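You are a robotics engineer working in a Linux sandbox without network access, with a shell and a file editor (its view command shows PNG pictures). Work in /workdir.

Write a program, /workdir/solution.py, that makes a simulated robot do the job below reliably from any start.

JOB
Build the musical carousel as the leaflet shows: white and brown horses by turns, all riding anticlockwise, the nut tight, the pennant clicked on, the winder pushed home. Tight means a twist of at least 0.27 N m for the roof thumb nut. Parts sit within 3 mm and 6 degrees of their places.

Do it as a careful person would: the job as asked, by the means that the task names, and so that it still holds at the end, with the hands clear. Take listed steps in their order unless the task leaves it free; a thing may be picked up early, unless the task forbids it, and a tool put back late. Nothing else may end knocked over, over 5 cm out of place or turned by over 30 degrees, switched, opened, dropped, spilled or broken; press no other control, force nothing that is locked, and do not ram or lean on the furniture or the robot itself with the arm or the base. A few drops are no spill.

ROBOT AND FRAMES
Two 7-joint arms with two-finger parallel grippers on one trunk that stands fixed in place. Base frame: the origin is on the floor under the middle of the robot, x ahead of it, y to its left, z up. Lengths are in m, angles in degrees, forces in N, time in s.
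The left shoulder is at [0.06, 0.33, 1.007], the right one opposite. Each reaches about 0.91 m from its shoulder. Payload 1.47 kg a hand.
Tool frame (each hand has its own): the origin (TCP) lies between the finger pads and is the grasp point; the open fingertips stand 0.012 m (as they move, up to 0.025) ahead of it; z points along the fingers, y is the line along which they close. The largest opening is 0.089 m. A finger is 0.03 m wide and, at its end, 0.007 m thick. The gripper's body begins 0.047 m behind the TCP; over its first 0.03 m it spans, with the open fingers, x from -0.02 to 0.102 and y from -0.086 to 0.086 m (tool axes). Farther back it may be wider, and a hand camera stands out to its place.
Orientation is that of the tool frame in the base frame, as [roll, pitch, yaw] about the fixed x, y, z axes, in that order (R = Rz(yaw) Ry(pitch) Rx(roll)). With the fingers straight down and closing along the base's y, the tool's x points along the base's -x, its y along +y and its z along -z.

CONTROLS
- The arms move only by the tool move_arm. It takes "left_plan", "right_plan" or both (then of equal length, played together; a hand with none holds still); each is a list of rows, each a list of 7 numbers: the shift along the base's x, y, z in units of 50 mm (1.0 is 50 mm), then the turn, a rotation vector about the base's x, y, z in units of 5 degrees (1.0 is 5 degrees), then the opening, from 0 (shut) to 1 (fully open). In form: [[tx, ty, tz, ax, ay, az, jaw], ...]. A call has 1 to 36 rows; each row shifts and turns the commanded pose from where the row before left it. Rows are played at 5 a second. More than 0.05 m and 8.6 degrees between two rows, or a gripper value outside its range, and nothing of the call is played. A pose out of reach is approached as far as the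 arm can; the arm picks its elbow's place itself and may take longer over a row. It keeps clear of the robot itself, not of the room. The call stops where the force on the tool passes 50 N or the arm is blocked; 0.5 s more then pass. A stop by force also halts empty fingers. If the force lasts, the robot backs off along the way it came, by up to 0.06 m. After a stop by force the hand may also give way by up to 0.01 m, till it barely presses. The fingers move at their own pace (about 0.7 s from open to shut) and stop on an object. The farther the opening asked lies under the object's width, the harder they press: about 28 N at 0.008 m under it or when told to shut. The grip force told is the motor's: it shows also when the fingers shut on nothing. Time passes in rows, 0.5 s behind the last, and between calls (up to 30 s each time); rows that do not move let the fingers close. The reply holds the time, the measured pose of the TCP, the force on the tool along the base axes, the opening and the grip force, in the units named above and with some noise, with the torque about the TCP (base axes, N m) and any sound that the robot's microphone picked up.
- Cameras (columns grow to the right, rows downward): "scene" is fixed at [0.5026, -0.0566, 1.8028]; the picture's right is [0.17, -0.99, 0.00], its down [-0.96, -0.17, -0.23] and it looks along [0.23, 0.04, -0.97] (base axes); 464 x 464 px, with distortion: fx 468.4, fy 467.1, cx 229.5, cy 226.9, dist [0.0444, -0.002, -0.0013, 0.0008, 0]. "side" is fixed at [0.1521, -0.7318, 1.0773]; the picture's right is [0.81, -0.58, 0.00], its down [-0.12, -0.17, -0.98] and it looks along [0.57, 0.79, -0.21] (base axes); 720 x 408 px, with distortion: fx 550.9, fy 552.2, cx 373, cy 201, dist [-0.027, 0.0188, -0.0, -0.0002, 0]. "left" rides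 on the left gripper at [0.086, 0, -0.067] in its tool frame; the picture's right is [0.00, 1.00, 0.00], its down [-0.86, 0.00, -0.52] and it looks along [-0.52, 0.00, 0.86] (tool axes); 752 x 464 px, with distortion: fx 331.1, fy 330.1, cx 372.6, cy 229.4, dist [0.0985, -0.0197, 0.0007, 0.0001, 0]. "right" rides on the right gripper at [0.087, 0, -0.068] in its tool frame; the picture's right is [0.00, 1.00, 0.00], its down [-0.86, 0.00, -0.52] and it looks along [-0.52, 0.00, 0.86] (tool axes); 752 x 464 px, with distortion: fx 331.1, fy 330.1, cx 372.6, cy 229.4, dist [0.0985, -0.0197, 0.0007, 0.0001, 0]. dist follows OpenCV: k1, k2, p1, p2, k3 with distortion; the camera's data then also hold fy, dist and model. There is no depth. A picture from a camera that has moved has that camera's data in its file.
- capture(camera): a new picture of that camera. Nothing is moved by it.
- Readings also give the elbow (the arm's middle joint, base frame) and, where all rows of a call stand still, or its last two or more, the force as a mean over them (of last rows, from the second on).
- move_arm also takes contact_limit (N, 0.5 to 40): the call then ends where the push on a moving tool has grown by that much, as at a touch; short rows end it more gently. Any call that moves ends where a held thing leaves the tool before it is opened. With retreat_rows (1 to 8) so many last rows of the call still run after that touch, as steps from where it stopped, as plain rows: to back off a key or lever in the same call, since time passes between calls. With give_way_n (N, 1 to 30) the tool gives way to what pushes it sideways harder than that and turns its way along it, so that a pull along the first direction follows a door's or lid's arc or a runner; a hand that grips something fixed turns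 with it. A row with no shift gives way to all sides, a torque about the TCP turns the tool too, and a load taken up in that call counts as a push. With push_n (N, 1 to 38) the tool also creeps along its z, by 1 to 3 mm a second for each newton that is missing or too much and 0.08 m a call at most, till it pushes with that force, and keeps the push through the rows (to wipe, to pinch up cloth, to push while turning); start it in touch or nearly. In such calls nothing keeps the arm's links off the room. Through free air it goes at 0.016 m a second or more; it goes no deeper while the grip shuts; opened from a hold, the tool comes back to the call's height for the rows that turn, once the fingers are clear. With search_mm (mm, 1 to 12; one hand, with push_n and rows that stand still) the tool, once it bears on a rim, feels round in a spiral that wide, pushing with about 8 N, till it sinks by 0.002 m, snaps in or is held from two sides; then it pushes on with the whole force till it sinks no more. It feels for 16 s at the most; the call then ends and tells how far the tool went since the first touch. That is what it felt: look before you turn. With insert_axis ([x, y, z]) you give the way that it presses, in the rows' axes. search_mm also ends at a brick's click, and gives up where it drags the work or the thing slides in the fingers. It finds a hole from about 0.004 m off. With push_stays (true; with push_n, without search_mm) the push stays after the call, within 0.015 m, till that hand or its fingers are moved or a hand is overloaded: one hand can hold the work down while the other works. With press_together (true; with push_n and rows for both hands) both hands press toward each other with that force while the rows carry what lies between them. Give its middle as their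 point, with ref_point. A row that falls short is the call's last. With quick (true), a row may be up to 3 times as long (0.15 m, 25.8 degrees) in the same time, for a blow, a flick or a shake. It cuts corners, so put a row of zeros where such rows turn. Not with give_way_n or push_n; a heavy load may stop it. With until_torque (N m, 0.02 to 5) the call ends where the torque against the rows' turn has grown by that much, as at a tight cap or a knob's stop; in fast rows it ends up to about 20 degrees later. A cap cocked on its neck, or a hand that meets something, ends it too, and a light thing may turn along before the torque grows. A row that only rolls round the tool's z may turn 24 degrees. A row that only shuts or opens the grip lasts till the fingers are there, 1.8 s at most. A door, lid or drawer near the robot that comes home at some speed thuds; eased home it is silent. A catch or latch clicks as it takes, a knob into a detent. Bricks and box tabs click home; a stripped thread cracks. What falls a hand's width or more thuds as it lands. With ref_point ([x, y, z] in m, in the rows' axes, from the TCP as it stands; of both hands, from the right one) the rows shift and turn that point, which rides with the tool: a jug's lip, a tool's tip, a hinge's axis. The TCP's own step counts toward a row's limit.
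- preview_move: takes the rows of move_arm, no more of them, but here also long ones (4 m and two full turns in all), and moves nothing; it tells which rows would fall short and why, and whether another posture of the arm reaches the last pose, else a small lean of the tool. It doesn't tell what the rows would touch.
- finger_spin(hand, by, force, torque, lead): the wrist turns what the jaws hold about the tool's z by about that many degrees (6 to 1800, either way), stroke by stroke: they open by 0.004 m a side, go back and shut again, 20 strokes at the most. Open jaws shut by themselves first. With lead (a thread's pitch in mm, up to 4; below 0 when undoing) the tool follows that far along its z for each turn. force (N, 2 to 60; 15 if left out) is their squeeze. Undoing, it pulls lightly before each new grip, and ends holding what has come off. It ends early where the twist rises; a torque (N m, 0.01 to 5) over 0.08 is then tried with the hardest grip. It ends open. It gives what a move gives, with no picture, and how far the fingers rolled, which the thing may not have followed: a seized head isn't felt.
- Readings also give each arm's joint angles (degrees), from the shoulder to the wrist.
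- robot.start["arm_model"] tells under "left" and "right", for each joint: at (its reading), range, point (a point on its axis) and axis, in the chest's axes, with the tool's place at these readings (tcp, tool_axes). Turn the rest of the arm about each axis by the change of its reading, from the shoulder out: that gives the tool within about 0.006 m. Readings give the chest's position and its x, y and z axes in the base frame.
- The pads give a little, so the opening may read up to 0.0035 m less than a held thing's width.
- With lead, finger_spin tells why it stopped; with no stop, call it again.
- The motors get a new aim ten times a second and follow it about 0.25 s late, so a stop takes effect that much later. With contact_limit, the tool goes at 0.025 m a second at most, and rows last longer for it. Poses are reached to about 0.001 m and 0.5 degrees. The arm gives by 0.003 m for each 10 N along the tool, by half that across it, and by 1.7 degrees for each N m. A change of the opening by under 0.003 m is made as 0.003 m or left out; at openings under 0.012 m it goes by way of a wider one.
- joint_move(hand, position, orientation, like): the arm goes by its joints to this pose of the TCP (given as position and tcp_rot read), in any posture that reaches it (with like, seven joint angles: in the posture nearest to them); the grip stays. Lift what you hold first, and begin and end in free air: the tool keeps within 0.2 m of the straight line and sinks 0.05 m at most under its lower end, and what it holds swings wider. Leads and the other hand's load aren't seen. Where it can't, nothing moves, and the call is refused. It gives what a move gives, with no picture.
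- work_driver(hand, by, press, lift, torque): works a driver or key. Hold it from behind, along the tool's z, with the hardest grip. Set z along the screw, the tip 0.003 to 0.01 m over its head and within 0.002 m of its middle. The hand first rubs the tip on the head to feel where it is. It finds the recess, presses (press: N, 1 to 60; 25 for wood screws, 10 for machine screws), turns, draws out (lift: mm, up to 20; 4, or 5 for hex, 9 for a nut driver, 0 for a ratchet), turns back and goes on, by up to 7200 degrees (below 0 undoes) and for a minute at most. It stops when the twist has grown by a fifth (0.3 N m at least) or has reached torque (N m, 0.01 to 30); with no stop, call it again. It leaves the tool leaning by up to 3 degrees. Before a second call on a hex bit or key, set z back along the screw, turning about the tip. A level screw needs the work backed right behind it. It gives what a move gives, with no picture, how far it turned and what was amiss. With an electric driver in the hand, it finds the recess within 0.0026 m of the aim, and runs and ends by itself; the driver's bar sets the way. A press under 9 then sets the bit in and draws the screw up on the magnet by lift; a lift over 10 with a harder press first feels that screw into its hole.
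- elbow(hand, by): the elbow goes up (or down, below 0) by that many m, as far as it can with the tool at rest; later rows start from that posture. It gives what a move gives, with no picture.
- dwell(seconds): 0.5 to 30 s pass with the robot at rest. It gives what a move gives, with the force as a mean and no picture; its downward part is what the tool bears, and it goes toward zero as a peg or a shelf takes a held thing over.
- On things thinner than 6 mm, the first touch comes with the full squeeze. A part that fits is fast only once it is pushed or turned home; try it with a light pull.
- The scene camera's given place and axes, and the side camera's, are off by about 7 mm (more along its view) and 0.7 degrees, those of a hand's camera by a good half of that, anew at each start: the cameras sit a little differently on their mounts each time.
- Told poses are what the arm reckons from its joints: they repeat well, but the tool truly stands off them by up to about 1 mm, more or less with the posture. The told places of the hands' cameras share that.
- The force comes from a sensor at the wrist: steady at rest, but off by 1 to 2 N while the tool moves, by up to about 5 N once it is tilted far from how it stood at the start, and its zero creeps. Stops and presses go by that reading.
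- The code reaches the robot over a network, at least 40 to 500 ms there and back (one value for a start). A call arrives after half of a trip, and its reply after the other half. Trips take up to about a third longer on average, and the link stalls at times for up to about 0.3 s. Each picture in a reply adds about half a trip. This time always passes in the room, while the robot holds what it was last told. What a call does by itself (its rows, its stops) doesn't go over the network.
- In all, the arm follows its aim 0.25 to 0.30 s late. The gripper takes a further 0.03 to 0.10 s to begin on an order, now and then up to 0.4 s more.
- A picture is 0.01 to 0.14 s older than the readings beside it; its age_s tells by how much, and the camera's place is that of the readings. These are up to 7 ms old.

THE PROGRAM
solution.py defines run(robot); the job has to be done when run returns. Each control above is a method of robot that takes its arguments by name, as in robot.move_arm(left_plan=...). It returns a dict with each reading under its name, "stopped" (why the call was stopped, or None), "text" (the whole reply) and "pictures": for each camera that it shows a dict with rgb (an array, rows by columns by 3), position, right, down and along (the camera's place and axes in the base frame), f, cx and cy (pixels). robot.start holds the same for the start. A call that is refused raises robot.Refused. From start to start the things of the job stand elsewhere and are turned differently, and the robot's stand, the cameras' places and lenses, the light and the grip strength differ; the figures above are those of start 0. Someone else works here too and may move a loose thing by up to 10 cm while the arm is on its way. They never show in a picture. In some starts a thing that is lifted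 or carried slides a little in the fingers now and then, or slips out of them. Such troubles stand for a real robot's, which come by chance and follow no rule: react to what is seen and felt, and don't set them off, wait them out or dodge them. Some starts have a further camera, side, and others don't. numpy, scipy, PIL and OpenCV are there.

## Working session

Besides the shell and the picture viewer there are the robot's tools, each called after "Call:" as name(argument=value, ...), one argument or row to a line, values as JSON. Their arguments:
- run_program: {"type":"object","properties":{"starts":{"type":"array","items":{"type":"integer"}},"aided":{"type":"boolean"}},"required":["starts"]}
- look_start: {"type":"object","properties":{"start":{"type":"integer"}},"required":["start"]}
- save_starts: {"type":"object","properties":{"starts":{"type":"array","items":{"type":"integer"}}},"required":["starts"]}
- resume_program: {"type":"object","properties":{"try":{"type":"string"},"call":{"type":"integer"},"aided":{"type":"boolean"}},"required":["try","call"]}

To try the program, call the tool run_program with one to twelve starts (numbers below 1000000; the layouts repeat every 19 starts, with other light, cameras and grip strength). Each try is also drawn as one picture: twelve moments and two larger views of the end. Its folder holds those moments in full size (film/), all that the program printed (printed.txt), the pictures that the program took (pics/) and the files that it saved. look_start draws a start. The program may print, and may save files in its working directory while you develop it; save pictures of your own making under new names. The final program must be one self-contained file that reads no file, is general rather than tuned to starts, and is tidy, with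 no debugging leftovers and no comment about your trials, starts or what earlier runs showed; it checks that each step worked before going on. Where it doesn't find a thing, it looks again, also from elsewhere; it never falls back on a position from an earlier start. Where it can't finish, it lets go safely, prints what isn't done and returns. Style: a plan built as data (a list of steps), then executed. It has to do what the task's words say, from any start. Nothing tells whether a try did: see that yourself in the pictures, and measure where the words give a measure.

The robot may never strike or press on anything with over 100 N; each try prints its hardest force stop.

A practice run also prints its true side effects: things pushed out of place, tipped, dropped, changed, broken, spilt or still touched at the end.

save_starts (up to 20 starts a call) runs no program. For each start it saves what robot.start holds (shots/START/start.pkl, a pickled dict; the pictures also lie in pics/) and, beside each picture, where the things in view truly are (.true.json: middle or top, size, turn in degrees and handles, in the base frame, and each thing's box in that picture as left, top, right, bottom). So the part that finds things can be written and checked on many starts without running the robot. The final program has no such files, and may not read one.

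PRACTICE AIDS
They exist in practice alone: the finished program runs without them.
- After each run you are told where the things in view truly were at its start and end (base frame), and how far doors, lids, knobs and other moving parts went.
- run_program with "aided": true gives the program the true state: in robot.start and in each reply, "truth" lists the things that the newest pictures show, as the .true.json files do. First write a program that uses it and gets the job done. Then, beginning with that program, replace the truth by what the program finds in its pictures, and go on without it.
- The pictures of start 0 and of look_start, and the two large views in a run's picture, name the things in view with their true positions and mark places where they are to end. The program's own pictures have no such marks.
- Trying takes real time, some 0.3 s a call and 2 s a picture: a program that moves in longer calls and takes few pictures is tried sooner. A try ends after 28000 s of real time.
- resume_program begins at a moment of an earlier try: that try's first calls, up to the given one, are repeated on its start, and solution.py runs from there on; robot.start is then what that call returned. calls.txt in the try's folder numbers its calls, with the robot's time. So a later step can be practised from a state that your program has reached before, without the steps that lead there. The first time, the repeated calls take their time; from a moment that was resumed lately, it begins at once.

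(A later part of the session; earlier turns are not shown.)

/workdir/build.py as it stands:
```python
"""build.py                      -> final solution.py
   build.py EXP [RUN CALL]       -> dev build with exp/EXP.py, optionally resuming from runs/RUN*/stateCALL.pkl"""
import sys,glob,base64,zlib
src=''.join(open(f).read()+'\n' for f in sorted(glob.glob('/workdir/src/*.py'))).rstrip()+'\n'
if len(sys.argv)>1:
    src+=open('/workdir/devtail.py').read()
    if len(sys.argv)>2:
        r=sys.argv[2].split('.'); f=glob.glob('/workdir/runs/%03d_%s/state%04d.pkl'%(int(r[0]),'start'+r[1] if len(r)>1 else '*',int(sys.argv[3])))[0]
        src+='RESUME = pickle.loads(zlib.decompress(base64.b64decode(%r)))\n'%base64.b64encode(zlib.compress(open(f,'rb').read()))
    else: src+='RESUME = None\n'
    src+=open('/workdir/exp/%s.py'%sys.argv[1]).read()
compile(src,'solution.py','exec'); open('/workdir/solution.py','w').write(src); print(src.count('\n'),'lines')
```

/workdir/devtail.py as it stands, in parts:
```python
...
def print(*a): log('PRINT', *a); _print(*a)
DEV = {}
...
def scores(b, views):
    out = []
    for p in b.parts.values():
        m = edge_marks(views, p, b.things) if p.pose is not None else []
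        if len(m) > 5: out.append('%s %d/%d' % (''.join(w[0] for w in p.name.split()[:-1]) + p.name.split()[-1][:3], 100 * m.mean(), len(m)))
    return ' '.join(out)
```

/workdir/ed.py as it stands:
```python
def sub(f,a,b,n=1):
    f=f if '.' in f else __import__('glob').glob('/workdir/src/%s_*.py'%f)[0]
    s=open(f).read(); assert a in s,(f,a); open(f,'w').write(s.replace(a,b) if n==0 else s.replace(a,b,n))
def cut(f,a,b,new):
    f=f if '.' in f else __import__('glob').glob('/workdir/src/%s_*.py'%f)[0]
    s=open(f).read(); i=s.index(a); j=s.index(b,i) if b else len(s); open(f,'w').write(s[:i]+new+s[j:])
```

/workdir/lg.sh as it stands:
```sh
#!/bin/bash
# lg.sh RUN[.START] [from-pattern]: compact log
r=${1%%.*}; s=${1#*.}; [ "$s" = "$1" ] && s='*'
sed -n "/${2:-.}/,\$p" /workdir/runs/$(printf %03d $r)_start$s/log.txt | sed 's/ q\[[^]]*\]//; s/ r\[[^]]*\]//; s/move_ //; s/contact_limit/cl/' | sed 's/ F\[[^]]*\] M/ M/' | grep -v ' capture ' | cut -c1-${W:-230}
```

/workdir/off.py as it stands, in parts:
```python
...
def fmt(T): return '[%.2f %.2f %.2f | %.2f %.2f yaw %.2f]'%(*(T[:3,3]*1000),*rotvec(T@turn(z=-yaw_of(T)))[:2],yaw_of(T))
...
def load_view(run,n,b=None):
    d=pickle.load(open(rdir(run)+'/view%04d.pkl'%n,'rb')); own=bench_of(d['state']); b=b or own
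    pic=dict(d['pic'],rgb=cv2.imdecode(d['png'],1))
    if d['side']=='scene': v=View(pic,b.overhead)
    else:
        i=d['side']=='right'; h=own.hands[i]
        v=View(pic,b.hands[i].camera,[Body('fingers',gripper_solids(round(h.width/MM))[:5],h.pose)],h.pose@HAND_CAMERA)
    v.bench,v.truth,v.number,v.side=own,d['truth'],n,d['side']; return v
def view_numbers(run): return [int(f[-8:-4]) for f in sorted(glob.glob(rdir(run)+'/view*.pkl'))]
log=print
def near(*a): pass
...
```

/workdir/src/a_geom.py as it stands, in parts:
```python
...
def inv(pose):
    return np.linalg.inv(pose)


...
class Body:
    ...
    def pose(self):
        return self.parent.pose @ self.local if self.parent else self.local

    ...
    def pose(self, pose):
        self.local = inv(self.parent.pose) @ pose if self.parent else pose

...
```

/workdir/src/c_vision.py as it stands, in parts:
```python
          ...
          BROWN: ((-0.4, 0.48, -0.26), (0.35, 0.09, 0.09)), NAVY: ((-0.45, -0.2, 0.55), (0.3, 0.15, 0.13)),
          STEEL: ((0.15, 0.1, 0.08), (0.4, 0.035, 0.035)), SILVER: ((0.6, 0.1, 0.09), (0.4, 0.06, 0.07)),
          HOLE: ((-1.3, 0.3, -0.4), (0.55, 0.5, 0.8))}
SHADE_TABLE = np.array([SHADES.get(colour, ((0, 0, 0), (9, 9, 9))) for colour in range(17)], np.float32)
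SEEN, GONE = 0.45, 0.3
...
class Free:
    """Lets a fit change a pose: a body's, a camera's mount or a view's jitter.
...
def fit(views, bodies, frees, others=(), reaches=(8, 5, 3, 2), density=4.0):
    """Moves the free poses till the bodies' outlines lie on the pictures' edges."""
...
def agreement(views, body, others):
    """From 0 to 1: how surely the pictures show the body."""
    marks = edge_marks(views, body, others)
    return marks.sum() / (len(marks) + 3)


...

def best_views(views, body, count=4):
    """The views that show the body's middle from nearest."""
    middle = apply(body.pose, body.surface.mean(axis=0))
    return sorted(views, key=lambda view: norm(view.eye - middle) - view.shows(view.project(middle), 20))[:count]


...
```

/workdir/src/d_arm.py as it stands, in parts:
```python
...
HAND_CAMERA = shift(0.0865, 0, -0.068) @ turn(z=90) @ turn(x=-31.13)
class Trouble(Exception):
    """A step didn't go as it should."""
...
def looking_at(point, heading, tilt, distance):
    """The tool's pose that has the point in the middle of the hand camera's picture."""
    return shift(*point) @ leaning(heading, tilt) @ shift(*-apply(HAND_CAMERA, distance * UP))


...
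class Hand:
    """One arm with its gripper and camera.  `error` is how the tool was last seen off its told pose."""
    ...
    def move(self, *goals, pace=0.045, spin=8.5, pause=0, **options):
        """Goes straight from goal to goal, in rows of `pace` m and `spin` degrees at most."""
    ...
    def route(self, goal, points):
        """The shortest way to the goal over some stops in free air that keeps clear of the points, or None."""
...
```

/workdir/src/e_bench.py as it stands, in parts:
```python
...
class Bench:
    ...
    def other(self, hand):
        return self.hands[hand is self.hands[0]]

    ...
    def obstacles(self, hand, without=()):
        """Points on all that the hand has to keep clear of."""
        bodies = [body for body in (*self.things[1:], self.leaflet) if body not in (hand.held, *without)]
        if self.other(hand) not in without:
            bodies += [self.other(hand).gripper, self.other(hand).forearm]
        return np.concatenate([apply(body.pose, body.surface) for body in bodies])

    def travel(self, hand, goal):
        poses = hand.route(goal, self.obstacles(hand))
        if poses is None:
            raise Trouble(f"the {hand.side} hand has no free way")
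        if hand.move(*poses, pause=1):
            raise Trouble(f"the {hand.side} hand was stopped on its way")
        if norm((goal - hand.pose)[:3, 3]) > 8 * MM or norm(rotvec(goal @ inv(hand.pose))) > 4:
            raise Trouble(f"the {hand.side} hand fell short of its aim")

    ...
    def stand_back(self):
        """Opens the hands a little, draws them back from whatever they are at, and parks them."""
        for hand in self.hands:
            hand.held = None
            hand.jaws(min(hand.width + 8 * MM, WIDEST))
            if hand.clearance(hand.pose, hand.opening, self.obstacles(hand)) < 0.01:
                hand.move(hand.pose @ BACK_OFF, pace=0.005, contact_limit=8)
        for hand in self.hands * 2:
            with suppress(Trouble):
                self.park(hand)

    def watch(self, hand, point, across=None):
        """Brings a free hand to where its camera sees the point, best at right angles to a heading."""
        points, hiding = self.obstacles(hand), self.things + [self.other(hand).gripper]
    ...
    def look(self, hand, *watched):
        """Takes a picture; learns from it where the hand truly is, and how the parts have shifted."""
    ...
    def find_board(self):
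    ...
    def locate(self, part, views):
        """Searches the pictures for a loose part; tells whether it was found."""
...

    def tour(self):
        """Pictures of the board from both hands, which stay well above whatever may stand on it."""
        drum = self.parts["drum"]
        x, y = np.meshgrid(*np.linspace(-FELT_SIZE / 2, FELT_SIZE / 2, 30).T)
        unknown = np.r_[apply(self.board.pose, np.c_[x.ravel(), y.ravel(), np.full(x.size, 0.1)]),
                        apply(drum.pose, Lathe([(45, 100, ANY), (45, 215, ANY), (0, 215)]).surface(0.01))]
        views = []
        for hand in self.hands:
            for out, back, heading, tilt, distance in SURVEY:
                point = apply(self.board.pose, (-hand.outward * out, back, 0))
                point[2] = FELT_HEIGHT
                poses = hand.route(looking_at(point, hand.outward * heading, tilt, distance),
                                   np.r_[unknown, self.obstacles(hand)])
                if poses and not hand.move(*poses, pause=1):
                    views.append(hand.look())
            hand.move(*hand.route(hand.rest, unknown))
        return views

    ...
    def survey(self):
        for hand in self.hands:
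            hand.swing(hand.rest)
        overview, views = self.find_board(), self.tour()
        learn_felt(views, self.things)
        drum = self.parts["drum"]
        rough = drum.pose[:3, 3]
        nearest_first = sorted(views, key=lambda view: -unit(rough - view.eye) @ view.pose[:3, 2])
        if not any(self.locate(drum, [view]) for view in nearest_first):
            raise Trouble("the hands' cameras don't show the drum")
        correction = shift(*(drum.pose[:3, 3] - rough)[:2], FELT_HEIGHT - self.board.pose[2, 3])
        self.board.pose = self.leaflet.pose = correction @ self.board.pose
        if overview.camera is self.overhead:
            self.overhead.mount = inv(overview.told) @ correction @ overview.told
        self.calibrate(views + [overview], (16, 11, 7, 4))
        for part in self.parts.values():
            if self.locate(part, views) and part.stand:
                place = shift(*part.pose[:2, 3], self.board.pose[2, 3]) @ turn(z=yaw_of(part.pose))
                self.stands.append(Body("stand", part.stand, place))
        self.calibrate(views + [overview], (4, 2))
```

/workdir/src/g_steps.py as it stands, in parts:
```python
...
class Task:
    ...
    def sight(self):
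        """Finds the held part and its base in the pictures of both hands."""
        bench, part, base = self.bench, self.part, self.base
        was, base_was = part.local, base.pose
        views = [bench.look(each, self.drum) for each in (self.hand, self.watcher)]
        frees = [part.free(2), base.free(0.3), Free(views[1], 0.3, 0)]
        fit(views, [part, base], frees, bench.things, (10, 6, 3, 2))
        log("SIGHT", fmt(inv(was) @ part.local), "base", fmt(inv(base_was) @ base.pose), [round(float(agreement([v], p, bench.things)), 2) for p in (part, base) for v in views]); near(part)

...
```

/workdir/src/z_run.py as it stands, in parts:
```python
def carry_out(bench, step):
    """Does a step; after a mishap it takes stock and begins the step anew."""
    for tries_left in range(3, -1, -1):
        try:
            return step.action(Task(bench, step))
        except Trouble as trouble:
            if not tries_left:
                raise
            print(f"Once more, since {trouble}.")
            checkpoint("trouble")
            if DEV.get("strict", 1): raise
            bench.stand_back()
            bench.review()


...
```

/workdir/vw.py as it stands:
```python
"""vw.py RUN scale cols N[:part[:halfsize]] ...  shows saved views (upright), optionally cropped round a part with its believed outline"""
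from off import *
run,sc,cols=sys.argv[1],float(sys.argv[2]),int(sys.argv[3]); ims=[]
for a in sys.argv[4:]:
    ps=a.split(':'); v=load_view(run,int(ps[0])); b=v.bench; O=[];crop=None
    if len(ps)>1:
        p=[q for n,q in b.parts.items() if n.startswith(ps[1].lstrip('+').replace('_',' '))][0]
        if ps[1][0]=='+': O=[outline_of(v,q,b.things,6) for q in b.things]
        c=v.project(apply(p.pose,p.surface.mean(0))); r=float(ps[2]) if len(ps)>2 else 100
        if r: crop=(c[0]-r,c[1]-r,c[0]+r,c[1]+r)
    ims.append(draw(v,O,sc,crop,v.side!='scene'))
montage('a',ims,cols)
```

```bash
cd /workdir; for s in 0 1; do echo == $s; grep -v '^ #' runs/026_start$s/log.txt | cut -c1-220; done
```

```text
== 0
CHECKPOINT 25 surveyed cpu 18
STEP set in the movement right heading 180 tilt 25 [-0.48 0.00 39.04 | -0.00 -155.00 yaw 180.00]
TAKE movement [-0.18 0.12 0.00 | 0.00 0.00 yaw 0.24] err [0.38 0.52 0.47 | -0.07 -0.00 yaw -0.01] cov 70/128 pla 77/262 mov 58/214 win 72/92 nut 77/122
TRUE movement [0.582, 0.157, 0.762] off [0.04 0.55 0.49] yaw -91.0 believed -91.0 tilt 0 [0.749, 0.775]
CHECKPOINT 34 lined movement cpu 19
SIGHT [6.56 0.31 2.52 | 0.17 -3.19 yaw 0.32] base [-0.28 -0.15 -0.02 | 0.00 0.00 yaw -0.11] [0.43, 0.34, 0.79, 0.78]
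TRUE movement [0.705, -0.041, 0.786] off [0.68 5.52 -2.25] yaw -91.0 believed -90.8 tilt 0 [0.773, 0.799]
PECK [0.16 -0.12 8.64 | -0.24 -0.41 yaw -0.18]
SIGHT [0.50 0.20 0.21 | 0.19 -0.33 yaw 0.17] base [0.00 -0.00 -0.02 | 0.00 0.00 yaw -0.00] [0.42, 0.31, 0.74, 0.74]
TRUE movement [0.704, -0.035, 0.788] off [0.63 6.17 -1.73] yaw -92.0 believed -91.1 tilt 3 [0.774, 0.802]
PECK [-0.50 -0.10 8.81 | 0.06 0.01 yaw 0.16]
SIGHT [0.12 0.09 0.04 | 0.06 0.01 yaw 0.06] base [0.01 -0.01 -0.01 | 0.00 0.00 yaw 0.05] [0.42, 0.31, 0.76, 0.76]
TRUE movement [0.704, -0.034, 0.788] off [0.16 6.41 -1.74] yaw -92.0 believed -90.9 tilt 3 [0.774, 0.802]
PECK [-0.20 0.52 8.90 | 0.13 0.02 yaw 0.15]
SIGHT [-0.07 0.01 -0.02 | -0.02 0.01 yaw 0.01] base [0.00 -0.03 -0.01 | 0.00 0.00 yaw -0.06] [0.42, 0.3, 0.76, 0.76]
TRUE movement [0.704, -0.034, 0.787] off [0.36 6.44 -2.48] yaw -92.0 believed -90.9 tilt 3 [0.773, 0.801]
PECK [-0.57 0.37 8.76 | 0.10 0.04 yaw 0.21]
SIGHT [-0.07 0.06 0.01 | 0.06 0.14 yaw 0.04] base [0.01 -0.07 -0.01 | 0.00 0.00 yaw -0.05] [0.44, 0.3, 0.77, 0.73]
TRUE movement [0.703, -0.034, 0.787] off [-0.38 6.41 -2.37] yaw -92.0 believed -90.8 tilt 3 [0.773, 0.801]
PECK [0.56 0.33 8.86 | 0.17 0.17 yaw 0.32]
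SIGHT [0.06 -0.00 0.04 | -0.05 0.01 yaw 0.02] base [0.00 0.02 -0.01 | 0.00 0.00 yaw -0.10] [0.45, 0.32, 0.78, 0.76]
TRUE movement [0.704, -0.035, 0.788] off [0.17 6.32 -1.51] yaw -92.0 believed -90.8 tilt 3 [0.774, 0.801]
PECK [0.07 0.69 9.31 | 0.12 0.18 yaw 0.43]
SIGHT [-0.13 -0.02 -0.00 | -0.03 -0.16 yaw -0.02] base [-0.04 -0.02 -0.01 | 0.00 0.00 yaw 0.15] [0.4, 0.32, 0.76, 0.74]
TRUE movement [0.704, -0.035, 0.788] off [0.34 5.81 -1.91] yaw -92.0 believed -90.9 tilt 3 [0.774, 0.802]
PECK [0.03 0.36 9.13 | 0.09 0.03 yaw 0.26]
SIGHT [-0.01 -0.01 0.05 | -0.00 -0.40 yaw -0.00] base [-0.02 -0.02 -0.01 | 0.00 0.00 yaw -0.14] [0.42, 0.31, 0.76, 0.75]
TRUE movement [0.703, -0.035, 0.787] off [-0.35 5.74 -2.33] yaw -92.0 believed -90.9 tilt 2 [0.774, 0.801]
PECK [-0.12 -0.01 9.36 | 0.17 -0.38 yaw 0.36]
PRINT Once more, since the movement doesn't find its way in.
CHECKPOINT 83 trouble cpu 25
PRINT Stopped, since the movement doesn't find its way in. Not done: set in the movement, set in the winder, set in the cover, set in the platform, mount the first brown horse, mount the first white horse, mount the seco
END cpu 25
== 1
CHECKPOINT 25 surveyed cpu 18
STEP set in the movement right heading 180 tilt 25 [-0.48 0.00 39.04 | -0.00 -155.00 yaw 180.00]
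TAKE movement [-0.01 -0.00 0.00 | 0.00 0.00 yaw 0.01] err [-0.12 0.39 0.29 | 0.01 0.03 yaw -0.01] cov 77/121 pla 76/277 mov 4/232 win 74/89 nut 82/92
TRUE movement [0.623, 0.187, 0.762] off [41.22 17.61 -0.28] yaw -90.0 believed -90.1 tilt 0 [0.749, 0.775]
PRINT Once more, since the movement isn't where it was.
CHECKPOINT 27 trouble cpu 19
PRINT Stopped, since the movement isn't where it was. Not done: set in the movement, set in the winder, set in the cover, set in the platform, mount the first brown horse, mount the first white horse, mount the second wh
END cpu 19
```

```bash
cd /workdir && python vw.py 26.0 2.2 2 35:+movement:110 35:movement:110 36:+movement:110 36:movement:110
```

```text
(no output)
```

View /workdir/v/a.png

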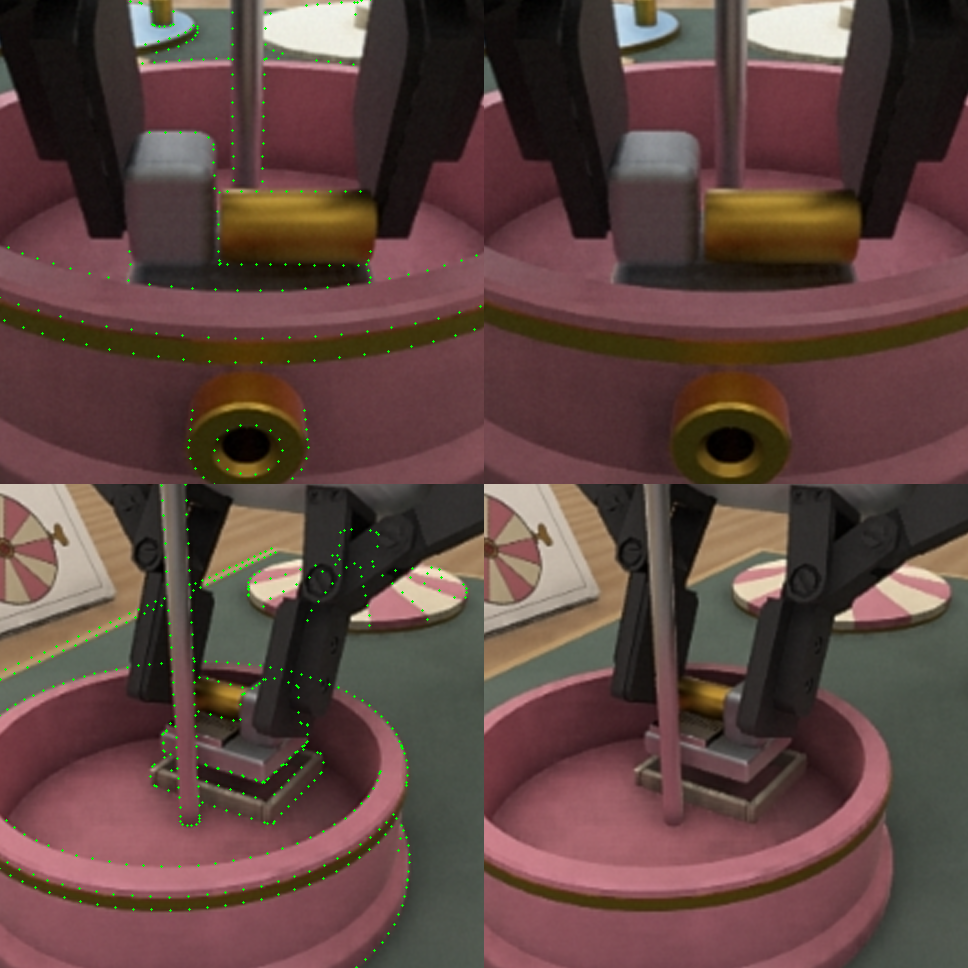

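```bash
cd /workdir && python - <<'E'
from ed import *
sub('off.py',"[:5],h.pose)],h.pose@HAND_CAMERA)","[:5],h.pose),own.other(h).gripper,own.other(h).forearm],h.pose@HAND_CAMERA)")
sub('c','def best_views(','''def refit(views, part, others):
    """Fits a part that may have shifted or swung by more than its edges' spacing; gives its agreement."""
    believed, tried = part.local, []
    nudges = np.random.default_rng(0).normal(0, 1.2, (16, 6))
    for nudge, off, reaches in [(0, 1, (3, 2)), (0, 3, (10, 6, 3, 2)), *[(n, 4, (10, 6, 3, 2)) for n in nudges]]:
        part.local = believed
        free = part.free(off)
        free.move(nudge)
        fit(views, [part], [free], others, reaches)
        tried.append((agreement(views, part, others) + 0.04 * (not tried), part.local))
        if len(tried) >= 2 and max(score for score, _ in tried) > 0.68:
            break
    score, part.local = max(tried, key=lambda each: each[0])
    log("REFIT", np.array([s for s, _ in tried]))
    return score


def best_views(''')
sub('g','''        frees = [part.free(2), base.free(0.3), Free(views[1], 0.3, 0)]
        fit(views, [part, base], frees, bench.things, (10, 6, 3, 2))
''','''        refit(views, part, bench.things)
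        fit(views, [base], [base.free(0.3)], bench.things, (10, 6, 3))
        fit(views, [part, base], [part.free(0.5), base.free(0.3), Free(views[1], 0.3, 0)], bench.things, (3, 2))
''')
E
cat > t9.py <<'E'
from off import *
import off
def test():
  for a in (35,40):
    n=[k for k in view_numbers('26.0') if k>=a][:2]
    v2=load_view('26.0',n[1]); b=v2.bench; v1=load_view('26.0',n[0],b); p=b.parts['movement']
    for v in (v1,v2): fit([v],[t for t in b.things if t is not p],[Free(v,1,0.1)],[p])
    was=p.local; print(scores(b,[v1]),'|',scores(b,[v2])); refit([v1,v2],p,b.things); print(fmt(inv(was)@p.local))
  v=load_view('26.0',27); print(scores(v.bench,[v]))
test()
SHADE_TABLE[STEEL,1]=(0.5,0.12,0.05); SHADE_TABLE[STEEL,0]=(0.05,0.17,0.09); test()
E
python t9.py;  python vw.py 26.0 4 2 27:+movement:60 27:movement:60
```

```text
dru 80/372 cov 76/27 pla 89/63 mov 55/114 nut 81/61 pen 88/52 | dru 78/420 roo 86/47 col 85/13 mov 30/116 fwhor 92/26 swhor 78/168 fbhor 95/13 sbhor 84/28 pen 88/84
REFIT [0.5  0.39 0.46 0.39 0.15 0.4  0.4  0.24 0.45 0.29 0.21 0.46 0.19 0.21 0.22 0.46 0.46 0.41]
[-0.21 0.25 0.14 | 0.20 0.10 yaw 0.07]
dru 75/379 cov 93/19 pla 86/80 mov 41/141 nut 80/65 pen 87/32 | dru 74/424 roo 88/45 col 87/13 mov 30/99 fwhor 90/25 swhor 76/172 fbhor 97/13 sbhor 77/29 pen 86/84
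REFIT [0.42 0.38 0.31 0.31 0.2  0.32 0.38 0.32 0.5  0.34 0.29 0.32 0.28 0.23 0.18 0.28 0.34 0.38]
[-6.38 0.05 -1.82 | 0.12 2.77 yaw 0.08]
cov 43/130 pla 70/262 mov 37/219 win 38/92 nut 43/121
dru 81/372 cov 76/27 pla 89/63 mov 63/114 nut 81/61 pen 88/52 | dru 79/420 roo 86/47 col 85/13 mov 50/116 fwhor 92/26 swhor 78/168 fbhor 95/13 sbhor 84/28 pen 88/84
REFIT [0.64 0.6  0.6  0.47 0.19 0.6  0.48 0.4  0.6  0.4  0.32 0.6  0.32 0.32 0.33 0.6  0.6  0.49]
[-0.38 0.27 0.08 | 0.19 0.29 yaw 0.13]
dru 76/379 cov 93/19 pla 86/80 mov 44/141 nut 80/65 pen 87/32 | dru 75/424 roo 88/45 col 87/13 mov 37/99 fwhor 90/25 swhor 76/172 fbhor 97/13 sbhor 77/29 pen 86/84
REFIT [0.46 0.43 0.35 0.36 0.26 0.37 0.43 0.32 0.62 0.4  0.26 0.62 0.62 0.25 0.21 0.37 0.62 0.43]
[-6.63 0.02 -1.90 | 0.11 2.90 yaw 0.06]
cov 43/130 pla 70/262 mov 42/219 win 38/92 nut 43/121
```

View /workdir/v/a.png

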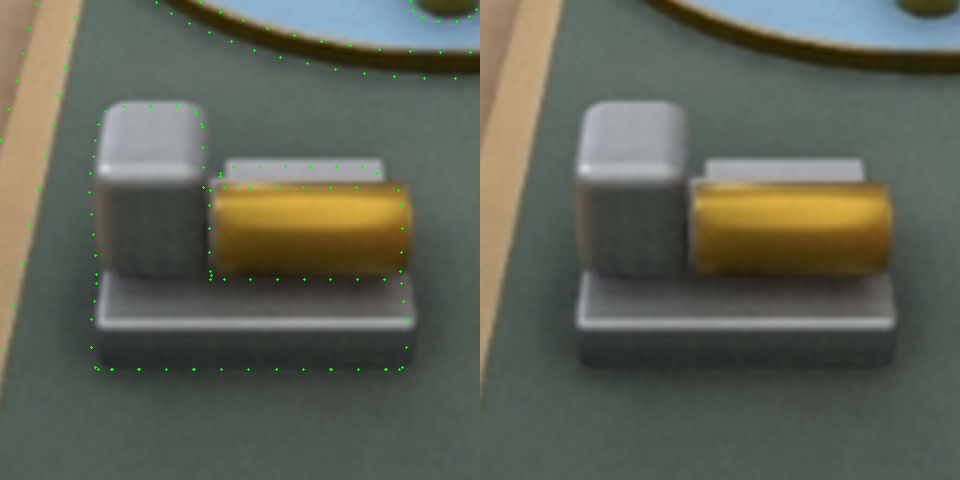

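```bash
cd /workdir && python - <<'E'
from ed import *
sub('c','STEEL: ((0.15, 0.1, 0.08), (0.4, 0.035, 0.035))','STEEL: ((0.1, 0.19, 0.09), (0.45, 0.1, 0.04))')
sub('e','    def tour(self):','    def tour(self, look):')
sub('e','views.append(hand.look())','views.append(look(hand))')
sub('e','''                poses = hand.route(looking_at(point, hand.outward * heading, tilt, distance),
                                   np.r_[unknown, self.obstacles(hand)])
                if poses and not hand.move(*poses, pause=1):
                    views.append(look(hand))
            hand.move(*hand.route(hand.rest, unknown))
''','''                with suppress(Trouble):
                    self.travel(hand, looking_at(point, hand.outward * heading, tilt, distance), unknown)
                    views.append(look(hand))
            self.travel(hand, hand.rest, unknown)
''')
sub('e','''    def travel(self, hand, goal):
        poses = hand.route(goal, self.obstacles(hand))''','''    def travel(self, hand, goal, *keep_off):
        poses = hand.route(goal, np.concatenate([self.obstacles(hand), *keep_off]))''')
sub('e','self.find_board(), self.tour()','self.find_board(), self.tour(Hand.look)')
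open('src/e_bench.py','a').write('''
    def review(self):
        """Looks the board over again, and searches for the loose parts that aren't where they were."""
        views, lost = self.tour(self.look), []
        for part in self.parts.values():
            if not part.parent and (part.pose is None or refit(best_views(views, part, 2), part, self.things) < SEEN):
                lost.append(part)
        for part in lost:
            part.pose = None
        for part in lost:
            if not self.locate(part, views):
                raise Trouble(f"the {part.name} is not to be found")
            log("FOUND", part.name, fmt(part.pose)); near(part)
''')
sub('z','''            if DEV.get("strict", 1): raise
''','''            if tries_left < 3 and DEV.get("strict", 1): raise
''')
E
cat t6.py; python t9.py | head -3; python t6.py 2>&1 | tail -30; python build.py full
```

```text
from off import *
import off
def surveyed(run):
    ns=view_numbers(run); b=load_view(run,ns[0]).bench
    vs=[load_view(run,n,b) for n in ns[:11]]
    for h in b.hands: h.swing=lambda g:None
    b.look_down=lambda: vs[0]; b.tour=lambda: vs[1:]
    t=time.time(); b.survey(); print(run,'%.1fs'%(time.time()-t),fmt(b.board.pose),*[fmt(c.mount) for c in (b.hands[0].camera,b.hands[1].camera)])
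    pickle.dump((b.board.pose,{n:p.pose for n,p in b.parts.items()},[(s.solids is HOLDER,s.pose) for s in b.stands],[vars(c) for c in (b.hands[0].camera,b.hands[1].camera,b.overhead)]),open('v/sv%s.pkl'%run,'wb'))
    return b,vs
def cached(run):
    ns=view_numbers(run); b=load_view(run,ns[0]).bench
    vs=[load_view(run,n,b) for n in ns[:11]]
    b.board.pose,P,S,C=pickle.load(open('v/sv%s.pkl'%run,'rb'))
    b.leaflet.pose=b.board.pose
    for n in P: b.parts[n].pose=P[n]
    b.stands=[Body('stand',HOLDER if k else REST,p) for k,p in S]
    for c,d in zip((b.hands[0].camera,b.hands[1].camera,b.overhead),C): vars(c).update(d)
    return b,vs
if __name__=='__main__':
  for run in sys.argv[1:]:
    b,vs=surveyed(run)
    print('   ',*['%s %s;'%(n[:1]+n.split()[1][0] if 'horse' in n else n[:4],'NONE' if p.pose is None else '%.1f %.1f %.0f %.2f'%(*(inv(b.board.pose)@p.pose)[:2,3]*1000,wrap(yaw_of(inv(b.board.pose)@p.pose),p.period or 1),agreement(vs[1:],p,b.things))) for n,p in b.parts.items()])
dru 81/372 cov 76/27 pla 89/63 mov 62/114 nut 81/61 pen 88/52 | dru 79/420 roo 86/47 col 85/13 mov 46/116 fwhor 92/26 swhor 78/168 fbhor 95/13 sbhor 84/28 pen 88/84
REFIT [0.62 0.58 0.57 0.45 0.18 0.39 0.47 0.42 0.58 0.39 0.32 0.57 0.27 0.31 0.31 0.57 0.58 0.48]
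[-0.37 0.27 0.09 | 0.20 0.27 yaw 0.13]
1726 lines
```

Call:
run_program(
  starts=[0,1,2,4],
  aided=true,
)

```text
start 0: the program ran to its end; ended at 321 s after 144 calls; force stops 0; side effects: none; picture: runs/027_start0/film.png
truly, at the start (base frame, m): carousel drum middle [0.704, -0.012, 0.854], turned -91.0 degrees; music movement middle [0.582, 0.157, 0.762], turned -91.0 degrees; drum cover middle [0.779, 0.268, 0.756], turned -91.0 degrees; carousel platform middle [0.62, 0.274, 0.758], turned -91.0 degrees; white carousel horse middle [0.573, -0.146, 0.797], turned -91.0 degrees; brown carousel horse middle [0.572, -0.236, 0.797], turned -91.0 degrees; white carousel horse middle [0.57, -0.326, 0.797], turned -91.0 degrees; brown carousel horse middle [0.637, -0.192, 0.797], turned -91.0 degrees; mirror column middle [0.634, -0.295, 0.792], turned -91.0 degrees; carousel roof middle [0.759, -0.287, 0.769], turned -91.0 degrees; carousel winder middle [0.657, 0.155, 0.764], turned -91.0 degrees; roof thumb nut middle [0.576, 0.082, 0.761], turned -91.0 degrees; carousel pennant middle [0.573, -0.055, 0.768], turned -91.0 degrees; carousel project board middle [0.704, -0.011, 0.751], turned -91.0 degrees
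truly, at the end (base frame, m): carousel drum middle [0.701, -0.011, 0.854], turned -92.0 degrees; music movement middle [0.701, -0.039, 0.774], turned -92.0 degrees; drum cover middle [0.78, 0.268, 0.756], turned -91.0 degrees; carousel platform middle [0.62, 0.274, 0.758], turned -91.0 degrees; white carousel horse middle [0.574, -0.146, 0.797], turned -91.0 degrees; brown carousel horse middle [0.572, -0.236, 0.797], turned -91.0 degrees; white carousel horse middle [0.57, -0.326, 0.797], turned -91.0 degrees; brown carousel horse middle [0.638, -0.193, 0.797], turned -91.0 degrees; mirror column middle [0.634, -0.294, 0.792], turned -91.0 degrees; carousel roof middle [0.759, -0.287, 0.769], turned -91.0 degrees; carousel winder middle [0.699, -0.086, 0.772], turned -92.0 degrees; roof thumb nut middle [0.576, 0.082, 0.761], turned -91.0 degrees; carousel pennant middle [0.573, -0.055, 0.768], turned -91.0 degrees
Once more, since the winder doesn't sit in its place.
Once more, since the winder doesn't sit in its place.
Stopped, since the winder doesn't sit in its place.  Not done: set in the winder, set in the cover, set in the platform, mount the first brown horse, mount the first white horse, mount the second white horse, mount the second brown horse, set in the column, set in the roof, screw on the nut, tighten the nut, click on the pennant.

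start 1: the program ran to its end; ended at 350 s after 152 calls; force stops 0; side effects: none; picture: runs/027_start1/film.png
truly, at the start (base frame, m): carousel drum middle [0.707, 0.003, 0.854], turned -90.0 degrees; music movement middle [0.582, 0.17, 0.762], turned -90.0 degrees; drum cover middle [0.777, 0.284, 0.756], turned -90.0 degrees; carousel platform middle [0.617, 0.288, 0.758], turned -90.0 degrees; white carousel horse middle [0.578, -0.133, 0.797], turned -90.0 degrees; brown carousel horse middle [0.578, -0.223, 0.797], turned -90.0 degrees; white carousel horse middle [0.578, -0.313, 0.797], turned -90.0 degrees; brown carousel horse middle [0.643, -0.178, 0.797], turned -90.0 degrees; mirror column middle [0.641, -0.281, 0.792], turned -90.0 degrees; carousel roof middle [0.766, -0.271, 0.769], turned -90.0 degrees; carousel winder middle [0.657, 0.169, 0.764], turned -90.0 degrees; roof thumb nut middle [0.577, 0.095, 0.761], turned -90.0 degrees; carousel pennant middle [0.577, -0.042, 0.768], turned -90.0 degrees
truly, at the end (base frame, m): carousel drum middle [0.707, 0.002, 0.854], turned -89.0 degrees; music movement middle [0.708, -0.027, 0.774], turned -89.0 degrees; drum cover middle [0.777, 0.284, 0.756], turned -90.0 degrees; carousel platform middle [0.617, 0.288, 0.758], turned -90.0 degrees; white carousel horse middle [0.579, -0.134, 0.797], turned -90.0 degrees; brown carousel horse middle [0.579, -0.223, 0.797], turned -90.0 degrees; white carousel horse middle [0.578, -0.314, 0.797], turned -90.0 degrees; brown carousel horse middle [0.643, -0.179, 0.797], turned -90.0 degrees; mirror column middle [0.641, -0.28, 0.792], turned -90.0 degrees; carousel roof middle [0.766, -0.271, 0.769], turned -90.0 degrees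; carousel winder middle [0.708, -0.072, 0.772], turned -89.0 degrees; roof thumb nut middle [0.577, 0.095, 0.761], turned -90.0 degrees; carousel pennant middle [0.577, -0.042, 0.768], turned -90.0 degrees
Once more, since the winder doesn't sit in its place.
Once more, since the winder doesn't sit in its place.
Stopped, since the winder doesn't sit in its place.  Not done: set in the winder, set in the cover, set in the platform, mount the first brown horse, mount the first white horse, mount the second white horse, mount the second brown horse, set in the column, set in the roof, screw on the nut, tighten the nut, click on the pennant.

start 2: the program ran to its end; ended at 263 s after 127 calls; force stops 0; side effects: none; picture: runs/027_start2/film.png
truly, at the start (base frame, m): carousel drum middle [0.704, 0.017, 0.854], turned -92.0 degrees; music movement middle [0.584, 0.188, 0.762], turned -92.0 degrees; drum cover middle [0.782, 0.297, 0.756], turned -92.0 degrees; carousel platform middle [0.622, 0.304, 0.758], turned -92.0 degrees; white carousel horse middle [0.571, -0.114, 0.797], turned -92.0 degrees; brown carousel horse middle [0.569, -0.204, 0.797], turned -92.0 degrees; white carousel horse middle [0.566, -0.294, 0.797], turned -92.0 degrees; brown carousel horse middle [0.635, -0.161, 0.797], turned -92.0 degrees; mirror column middle [0.63, -0.264, 0.792], turned -92.0 degrees; carousel roof middle [0.756, -0.258, 0.769], turned -92.0 degrees; carousel winder middle [0.659, 0.185, 0.764], turned -92.0 degrees; roof thumb nut middle [0.577, 0.113, 0.761], turned -92.0 degrees; carousel pennant middle [0.572, -0.024, 0.768], turned -92.0 degrees
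truly, at the end (base frame, m): carousel drum middle [0.704, 0.017, 0.854], turned -92.0 degrees; music movement middle [0.703, -0.01, 0.777], turned -91.0 degrees; drum cover middle [0.782, 0.297, 0.756], turned -92.0 degrees; carousel platform middle [0.622, 0.304, 0.758], turned -92.0 degrees; white carousel horse middle [0.571, -0.115, 0.797], turned -92.0 degrees; brown carousel horse middle [0.569, -0.205, 0.797], turned -92.0 degrees; white carousel horse middle [0.566, -0.295, 0.797], turned -92.0 degrees; brown carousel horse middle [0.635, -0.162, 0.797], turned -92.0 degrees; mirror column middle [0.63, -0.264, 0.792], turned -92.0 degrees; carousel roof middle [0.756, -0.258, 0.769], turned -92.0 degrees; carousel winder middle [0.659, 0.185, 0.764], turned -92.0 degrees; roof thumb nut middle [0.577, 0.113, 0.761], turned -92.0 degrees; carousel pennant middle [0.572, -0.024, 0.768], turned -92.0 degrees
Once more, since the movement doesn't find its way in.
Once more, since the fingers didn't get hold of the movement.
Stopped, since the fingers didn't get hold of the movement.  Not done: set in the movement, set in the winder, set in the cover, set in the platform, mount the first brown horse, mount the first white horse, mount the second white horse, mount the second brown horse, set in the column, set in the roof, screw on the nut, tighten the nut, click on the pennant.

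start 4: the program ran to its end; ended at 589 s after 270 calls; force stops 0; side effects: none; picture: runs/027_start4/film.png
truly, at the start (base frame, m): carousel drum middle [0.706, -0.018, 0.854], turned -91.0 degrees; music movement middle [0.585, 0.151, 0.762], turned -91.0 degrees; drum cover middle [0.782, 0.262, 0.756], turned -91.0 degrees; carousel platform middle [0.622, 0.269, 0.758], turned -91.0 degrees; white carousel horse middle [0.574, -0.151, 0.797], turned -91.0 degrees; brown carousel horse middle [0.572, -0.241, 0.797], turned -91.0 degrees; white carousel horse middle [0.57, -0.331, 0.797], turned -91.0 degrees; brown carousel horse middle [0.638, -0.197, 0.797], turned -91.0 degrees; mirror column middle [0.635, -0.3, 0.792], turned -91.0 degrees; carousel roof middle [0.76, -0.293, 0.769], turned -91.0 degrees; carousel winder middle [0.66, 0.149, 0.764], turned -91.0 degrees; roof thumb nut middle [0.578, 0.077, 0.761], turned -91.0 degrees; carousel pennant middle [0.575, -0.06, 0.768], turned -91.0 degrees; carousel project board middle [0.706, -0.016, 0.751], turned -91.0 degrees
truly, at the end (base frame, m): carousel drum middle [0.704, -0.015, 0.854], turned -90.0 degrees; music movement middle [0.704, -0.043, 0.774], turned -90.0 degrees; drum cover middle [0.704, -0.014, 0.796], turned -90.0 degrees; carousel platform middle [0.704, -0.014, 0.814], turned -89.0 degrees; white carousel horse middle [0.575, -0.152, 0.797], turned -92.0 degrees; brown carousel horse middle [0.573, -0.242, 0.797], turned -91.0 degrees; white carousel horse middle [0.656, -0.011, 0.855], turned -91.0 degrees; brown carousel horse middle [0.701, 0.034, 0.855], turned -178.0 degrees; mirror column middle [0.635, -0.3, 0.792], turned -91.0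 degrees; carousel roof middle [0.76, -0.292, 0.769], turned -91.0 degrees; carousel winder middle [0.704, -0.088, 0.773], turned -90.0 degrees; roof thumb nut middle [0.578, 0.077, 0.761], turned -91.0 degrees; carousel pennant middle [0.575, -0.06, 0.768], turned -91.0 degrees
Once more, since the winder doesn't sit in its place.
Once more, since no hand can take the second white horse and set it in.
Once more, since no hand can take the second white horse and set it in.
Stopped, since no hand can take the second white horse and set it in.  Not done: mount the second white horse, mount the second brown horse, set in the column, set in the roof, screw on the nut, tighten the nut, click on the pennant.
```

```bash
cd /workdir; cat > st.sh <<'E'
#!/bin/bash
# st.sh RUN [pattern]: grep all starts of a run
for d in /workdir/runs/$(printf %03d $1)_start*; do echo "== ${d##*_}"; grep -E "${2:-PRINT|FOUND|Error|TWISTS|END|REFUSED}" $d/log.txt | cut -c1-${W:-150}; done
E
chmod +x st.sh; ./st.sh 27
```

```text
== start0
PRINT Once more, since the winder doesn't sit in its place.
PRINT Once more, since the winder doesn't sit in its place.
PRINT Stopped, since the winder doesn't sit in its place. Not done: set in the winder, set in the cover, set in the platform, mount the first brown ho
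END cpu 43
== start1
PRINT Once more, since the winder doesn't sit in its place.
PRINT Once more, since the winder doesn't sit in its place.
PRINT Stopped, since the winder doesn't sit in its place. Not done: set in the winder, set in the cover, set in the platform, mount the first brown ho
END cpu 43
== start2
PRINT Once more, since the movement doesn't find its way in.
PRINT Once more, since the fingers didn't get hold of the movement.
PRINT Stopped, since the fingers didn't get hold of the movement. Not done: set in the movement, set in the winder, set in the cover, set in the platf
END cpu 43
== start4
PRINT Once more, since the winder doesn't sit in its place.
PRINT Once more, since no hand can take the second white horse and set it in.
PRINT Once more, since no hand can take the second white horse and set it in.
PRINT Stopped, since no hand can take the second white horse and set it in. Not done: mount the second white horse, mount the second brown horse, set 
END cpu 69
```

```bash
cd /workdir
./lg.sh 27.0 "lined movement" | sed -n '1,/trouble/p' | grep -v REFIT | cut -c1-170 | grep -vE "#[0-9]+ . n2 t"; for s in 1 4; do grep -A1 -E "LEFT winder" runs/027_start$s/log.txt | cut -c1-150; done
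```

```text
CHECKPOINT 37 lined movement cpu 21
SIGHT [-0.23 0.33 -0.08 | 0.27 0.43 yaw 0.10] base [-0.28 -0.04 -0.02 | 0.00 0.00 yaw 0.04] [0.7, 0.44, 0.8, 0.77]
TRUE movement [0.704, -0.041, 0.787] off [0.27 -0.72 0.18] yaw -91.0 believed -90.8 tilt 0 [0.774, 0.8]
 #41 r n8 {'cl': 1.5} t115 p[704.2 -41.4 807.3] F[0.3 0. 0.2] T[0.02 0.03 0.03] w38.6 g27 STOP stopped in row 4 (right hand): touch
PECK [0.34 0.55 6.72 | 0.15 0.43 yaw 0.18]
 #42 r n4 t116 p[704. -41.3 814.3] M[0.16 0.14 -0.49] T[0.01 0.03 0.02] w38.6 g28
SIGHT [0.03 0.04 -0.01 | 0.02 0.11 yaw -0.15] base [-0.06 -0.03 -0.02 | 0.00 0.00 yaw -0.04] [0.71, 0.53, 0.8, 0.8]
TRUE movement [0.704, -0.042, 0.788] off [0.11 -0.88 0.04] yaw -91.0 believed -91.0 tilt 0 [0.775, 0.801]
 #46 r n8 {'cl': 1.5} t121 p[703.9 -40.3 801.3] F[0. 0.2 -0.5] T[-0.03 0. 0.01] w38.6 g27
PECK [-0.33 0.30 0.79 | 0.27 0.02 yaw 0.04]
 #47 r n4 {'cl': 2.5} t122 p[704. -40.3 800.7] F[0.1 0.2 0.1] T[-0.02 0. 0.01] w38.6 g28 STOP stopped in row 3 (right hand): touch
AT [-0.33 0.40 0.19 | 0.27 0.02 yaw 0.14]
 #49 r n7 t126 p[703. -65.5 854.9] M[0.09 0.01 -0.11] T[-0.01 0.02 0.01] w44.1 g0
LEFT movement [-0.15 0.26 0.04 | 0.20 0.29 yaw -0.50] dru 83/939 cov 74/44 pla 86/61 roo 80/122 col 87/16 mov 73/171 fwhor 84/43 swhor 80/166 fbhor 97/13 sbhor 76/28 win 
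TRUE movement [0.704, -0.041, 0.774] off [-0.28 -0.34 -0.21] yaw -91.0 believed -90.8 tilt 0 [0.761, 0.787]
TRUE drum [0.704, -0.012, 0.854] off [-0.22 0.24 -0.77] yaw -91.0 believed -90.3 tilt 0 [0.749, 0.96]
CHECKPOINT 51 done cpu 26
STEP set in the winder right heading 180 tilt 25 [20.87 0.00 17.79 | -0.00 -155.00 yaw 180.00]
 #52 l n19 t131 p[500.5 480.4 1030.3] M[0.13 0.2 0.09] T[0.02 0.02 0.01] w88.9 g0
 #53 r n21 t137 p[658. 109. 837.5] M[0.44 0.21 -0.22] T[-0.01 0.06 0.02] w49.9 g0
TAKE winder [-0.09 -0.01 0.00 | 0.09 0.44 yaw 0.14] err [0.04 0.61 0.47 | -0.04 0.02 yaw -0.00] dru 90/32 cov 65/117 pla 76/235 win 82/98 nut 82/98
TRUE winder [0.657, 0.155, 0.764] off [0.03 0.58 0.33] yaw -91.0 believed -91.1 tilt 0 [0.761, 0.767]
 #55 r n3 t138 p[657.6 118.8 814.2] F[0.2 -0.1 0. ] T[0.02 0.02 0.01] w44.1 g0
 #56 r n8 {'cl': 4} t141 p[657.5 132.6 781.6] F[0.2 0.1 -0.2] T[-0.01 0.02 0.01] w44.1 g0
 #60 r n4 t146 p[657.5 133. 807.8] F[0.2 0.2 -0.3] T[-0.02 0.02 0.01] w28.1 g22
 #61 r n24 t152 p[703.9 -130. 790.8] M[0.41 0.13 -0.38] T[-0.01 0.02 0.01] w28.1 g23
 #62 l n36 t160 p[569.4 -59.5 896.3] F[0. -0.2 0.5] T[0.03 0.03 0.04] w88.9 g0
 #63 l n3 t162 p[570.7 -74.4 892.5] M[0.1 -0.38 0.19] T[0.02 0. 0.04] w88.9 g0
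CHECKPOINT 63 lined winder cpu 29
SIGHT [0.11 -0.02 0.70 | 0.27 0.38 yaw 0.09] base [-0.08 0.09 -0.02 | 0.00 0.00 yaw -0.66] [0.5, 0.8, 0.68, 0.87]
TRUE winder [0.704, -0.108, 0.773] off [0.18 -0.33 -0.26] yaw -90.0 believed -90.2 tilt 1 [0.77, 0.777]
 #67 r n8 {'cl': 1.5} t166 p[702.1 -117.6 790.9] F[0.7 0. -0.2] T[-0.01 0.03 0.01] w28.1 g22
PECK [12.72 -0.46 -0.01 | 0.16 -0.07 yaw 0.22]
 #68 r n10 {'cl': 2.5} t169 p[702.4 -105.2 790.9] F[0.8 0.2 -0.3] T[0. 0. -0.03] w28.1 g23 STOP stopped in row 9 (right hand): touch
AT [0.32 -0.38 -0.01 | 0.16 -0.07 yaw 0.22]
 #70 r n6 t172 p[701.7 -131.1 845.2] M[0.15 0. 0.05] T[-0.01 0.02 0.01] w35.9 g0
LEFT winder [2.99 -0.41 -0.65 | -0.89 1.60 yaw -0.45] dru 84/700 cov 75/36 pla 82/60 roo 74/194 col 74/140 mov 77/141 fwhor 82/10 swhor 62/361 fbhor 64/498 sbhor 75/227 w
TRUE winder [0.703, -0.084, 0.773] off [0.42 0.22 0.5 ] yaw -91.0 believed -91.3 tilt 3 [0.768, 0.777]
TRUE drum [0.704, -0.011, 0.854] off [-0.01 -0.05 -0.75] yaw -91.0 believed -90.8 tilt 0 [0.749, 0.96]
PRINT Once more, since the winder doesn't sit in its place.
CHECKPOINT 72 trouble cpu 31
LEFT winder [2.79 0.03 -0.94 | 2.51 1.57 yaw -0.19] dru 85/710 cov 78/37 pla 68/66 roo 76/195 col 72/144 mov 72/148 swhor 74/397 fbhor 68/420 sbhor 74
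TRUE winder [0.707, -0.069, 0.772] off [-0.09 -0.13 -0.08] yaw -90.0 believed -90.1 tilt 5 [0.768, 0.777]
--
LEFT winder [2.98 0.13 -1.24 | -4.34 -0.50 yaw -0.58] dru 83/747 cov 99/24 pla 68/48 roo 78/189 col 76/136 mov 70/90 swhor 78/363 fbhor 64/492 sbhor 7
TRUE winder [0.708, -0.072, 0.772] off [0.32 -0.37 0.22] yaw -89.0 believed -89.6 tilt 12 [0.766, 0.779]
LEFT winder [2.49 -0.25 -0.79 | 0.01 1.13 yaw -0.45] dru 80/729 cov 75/43 pla 73/56 roo 73/199 col 61/149 mov 67/160 swhor 63/407 fbhor 62/474 sbhor 7
TRUE winder [0.703, -0.089, 0.773] off [-0.19 0.25 0.34] yaw -92.0 believed -92.1 tilt 3 [0.768, 0.777]
--
LEFT winder [1.84 -0.18 -0.68 | -0.99 1.55 yaw 0.20] dru 79/756 cov 81/26 pla 68/51 roo 68/201 col 63/151 mov 58/138 swhor 64/399 fbhor 66/454 sbhor 7
TRUE winder [0.704, -0.088, 0.773] off [0.14 -0.39 0.22] yaw -90.0 believed -90.2 tilt 2 [0.769, 0.776]
```

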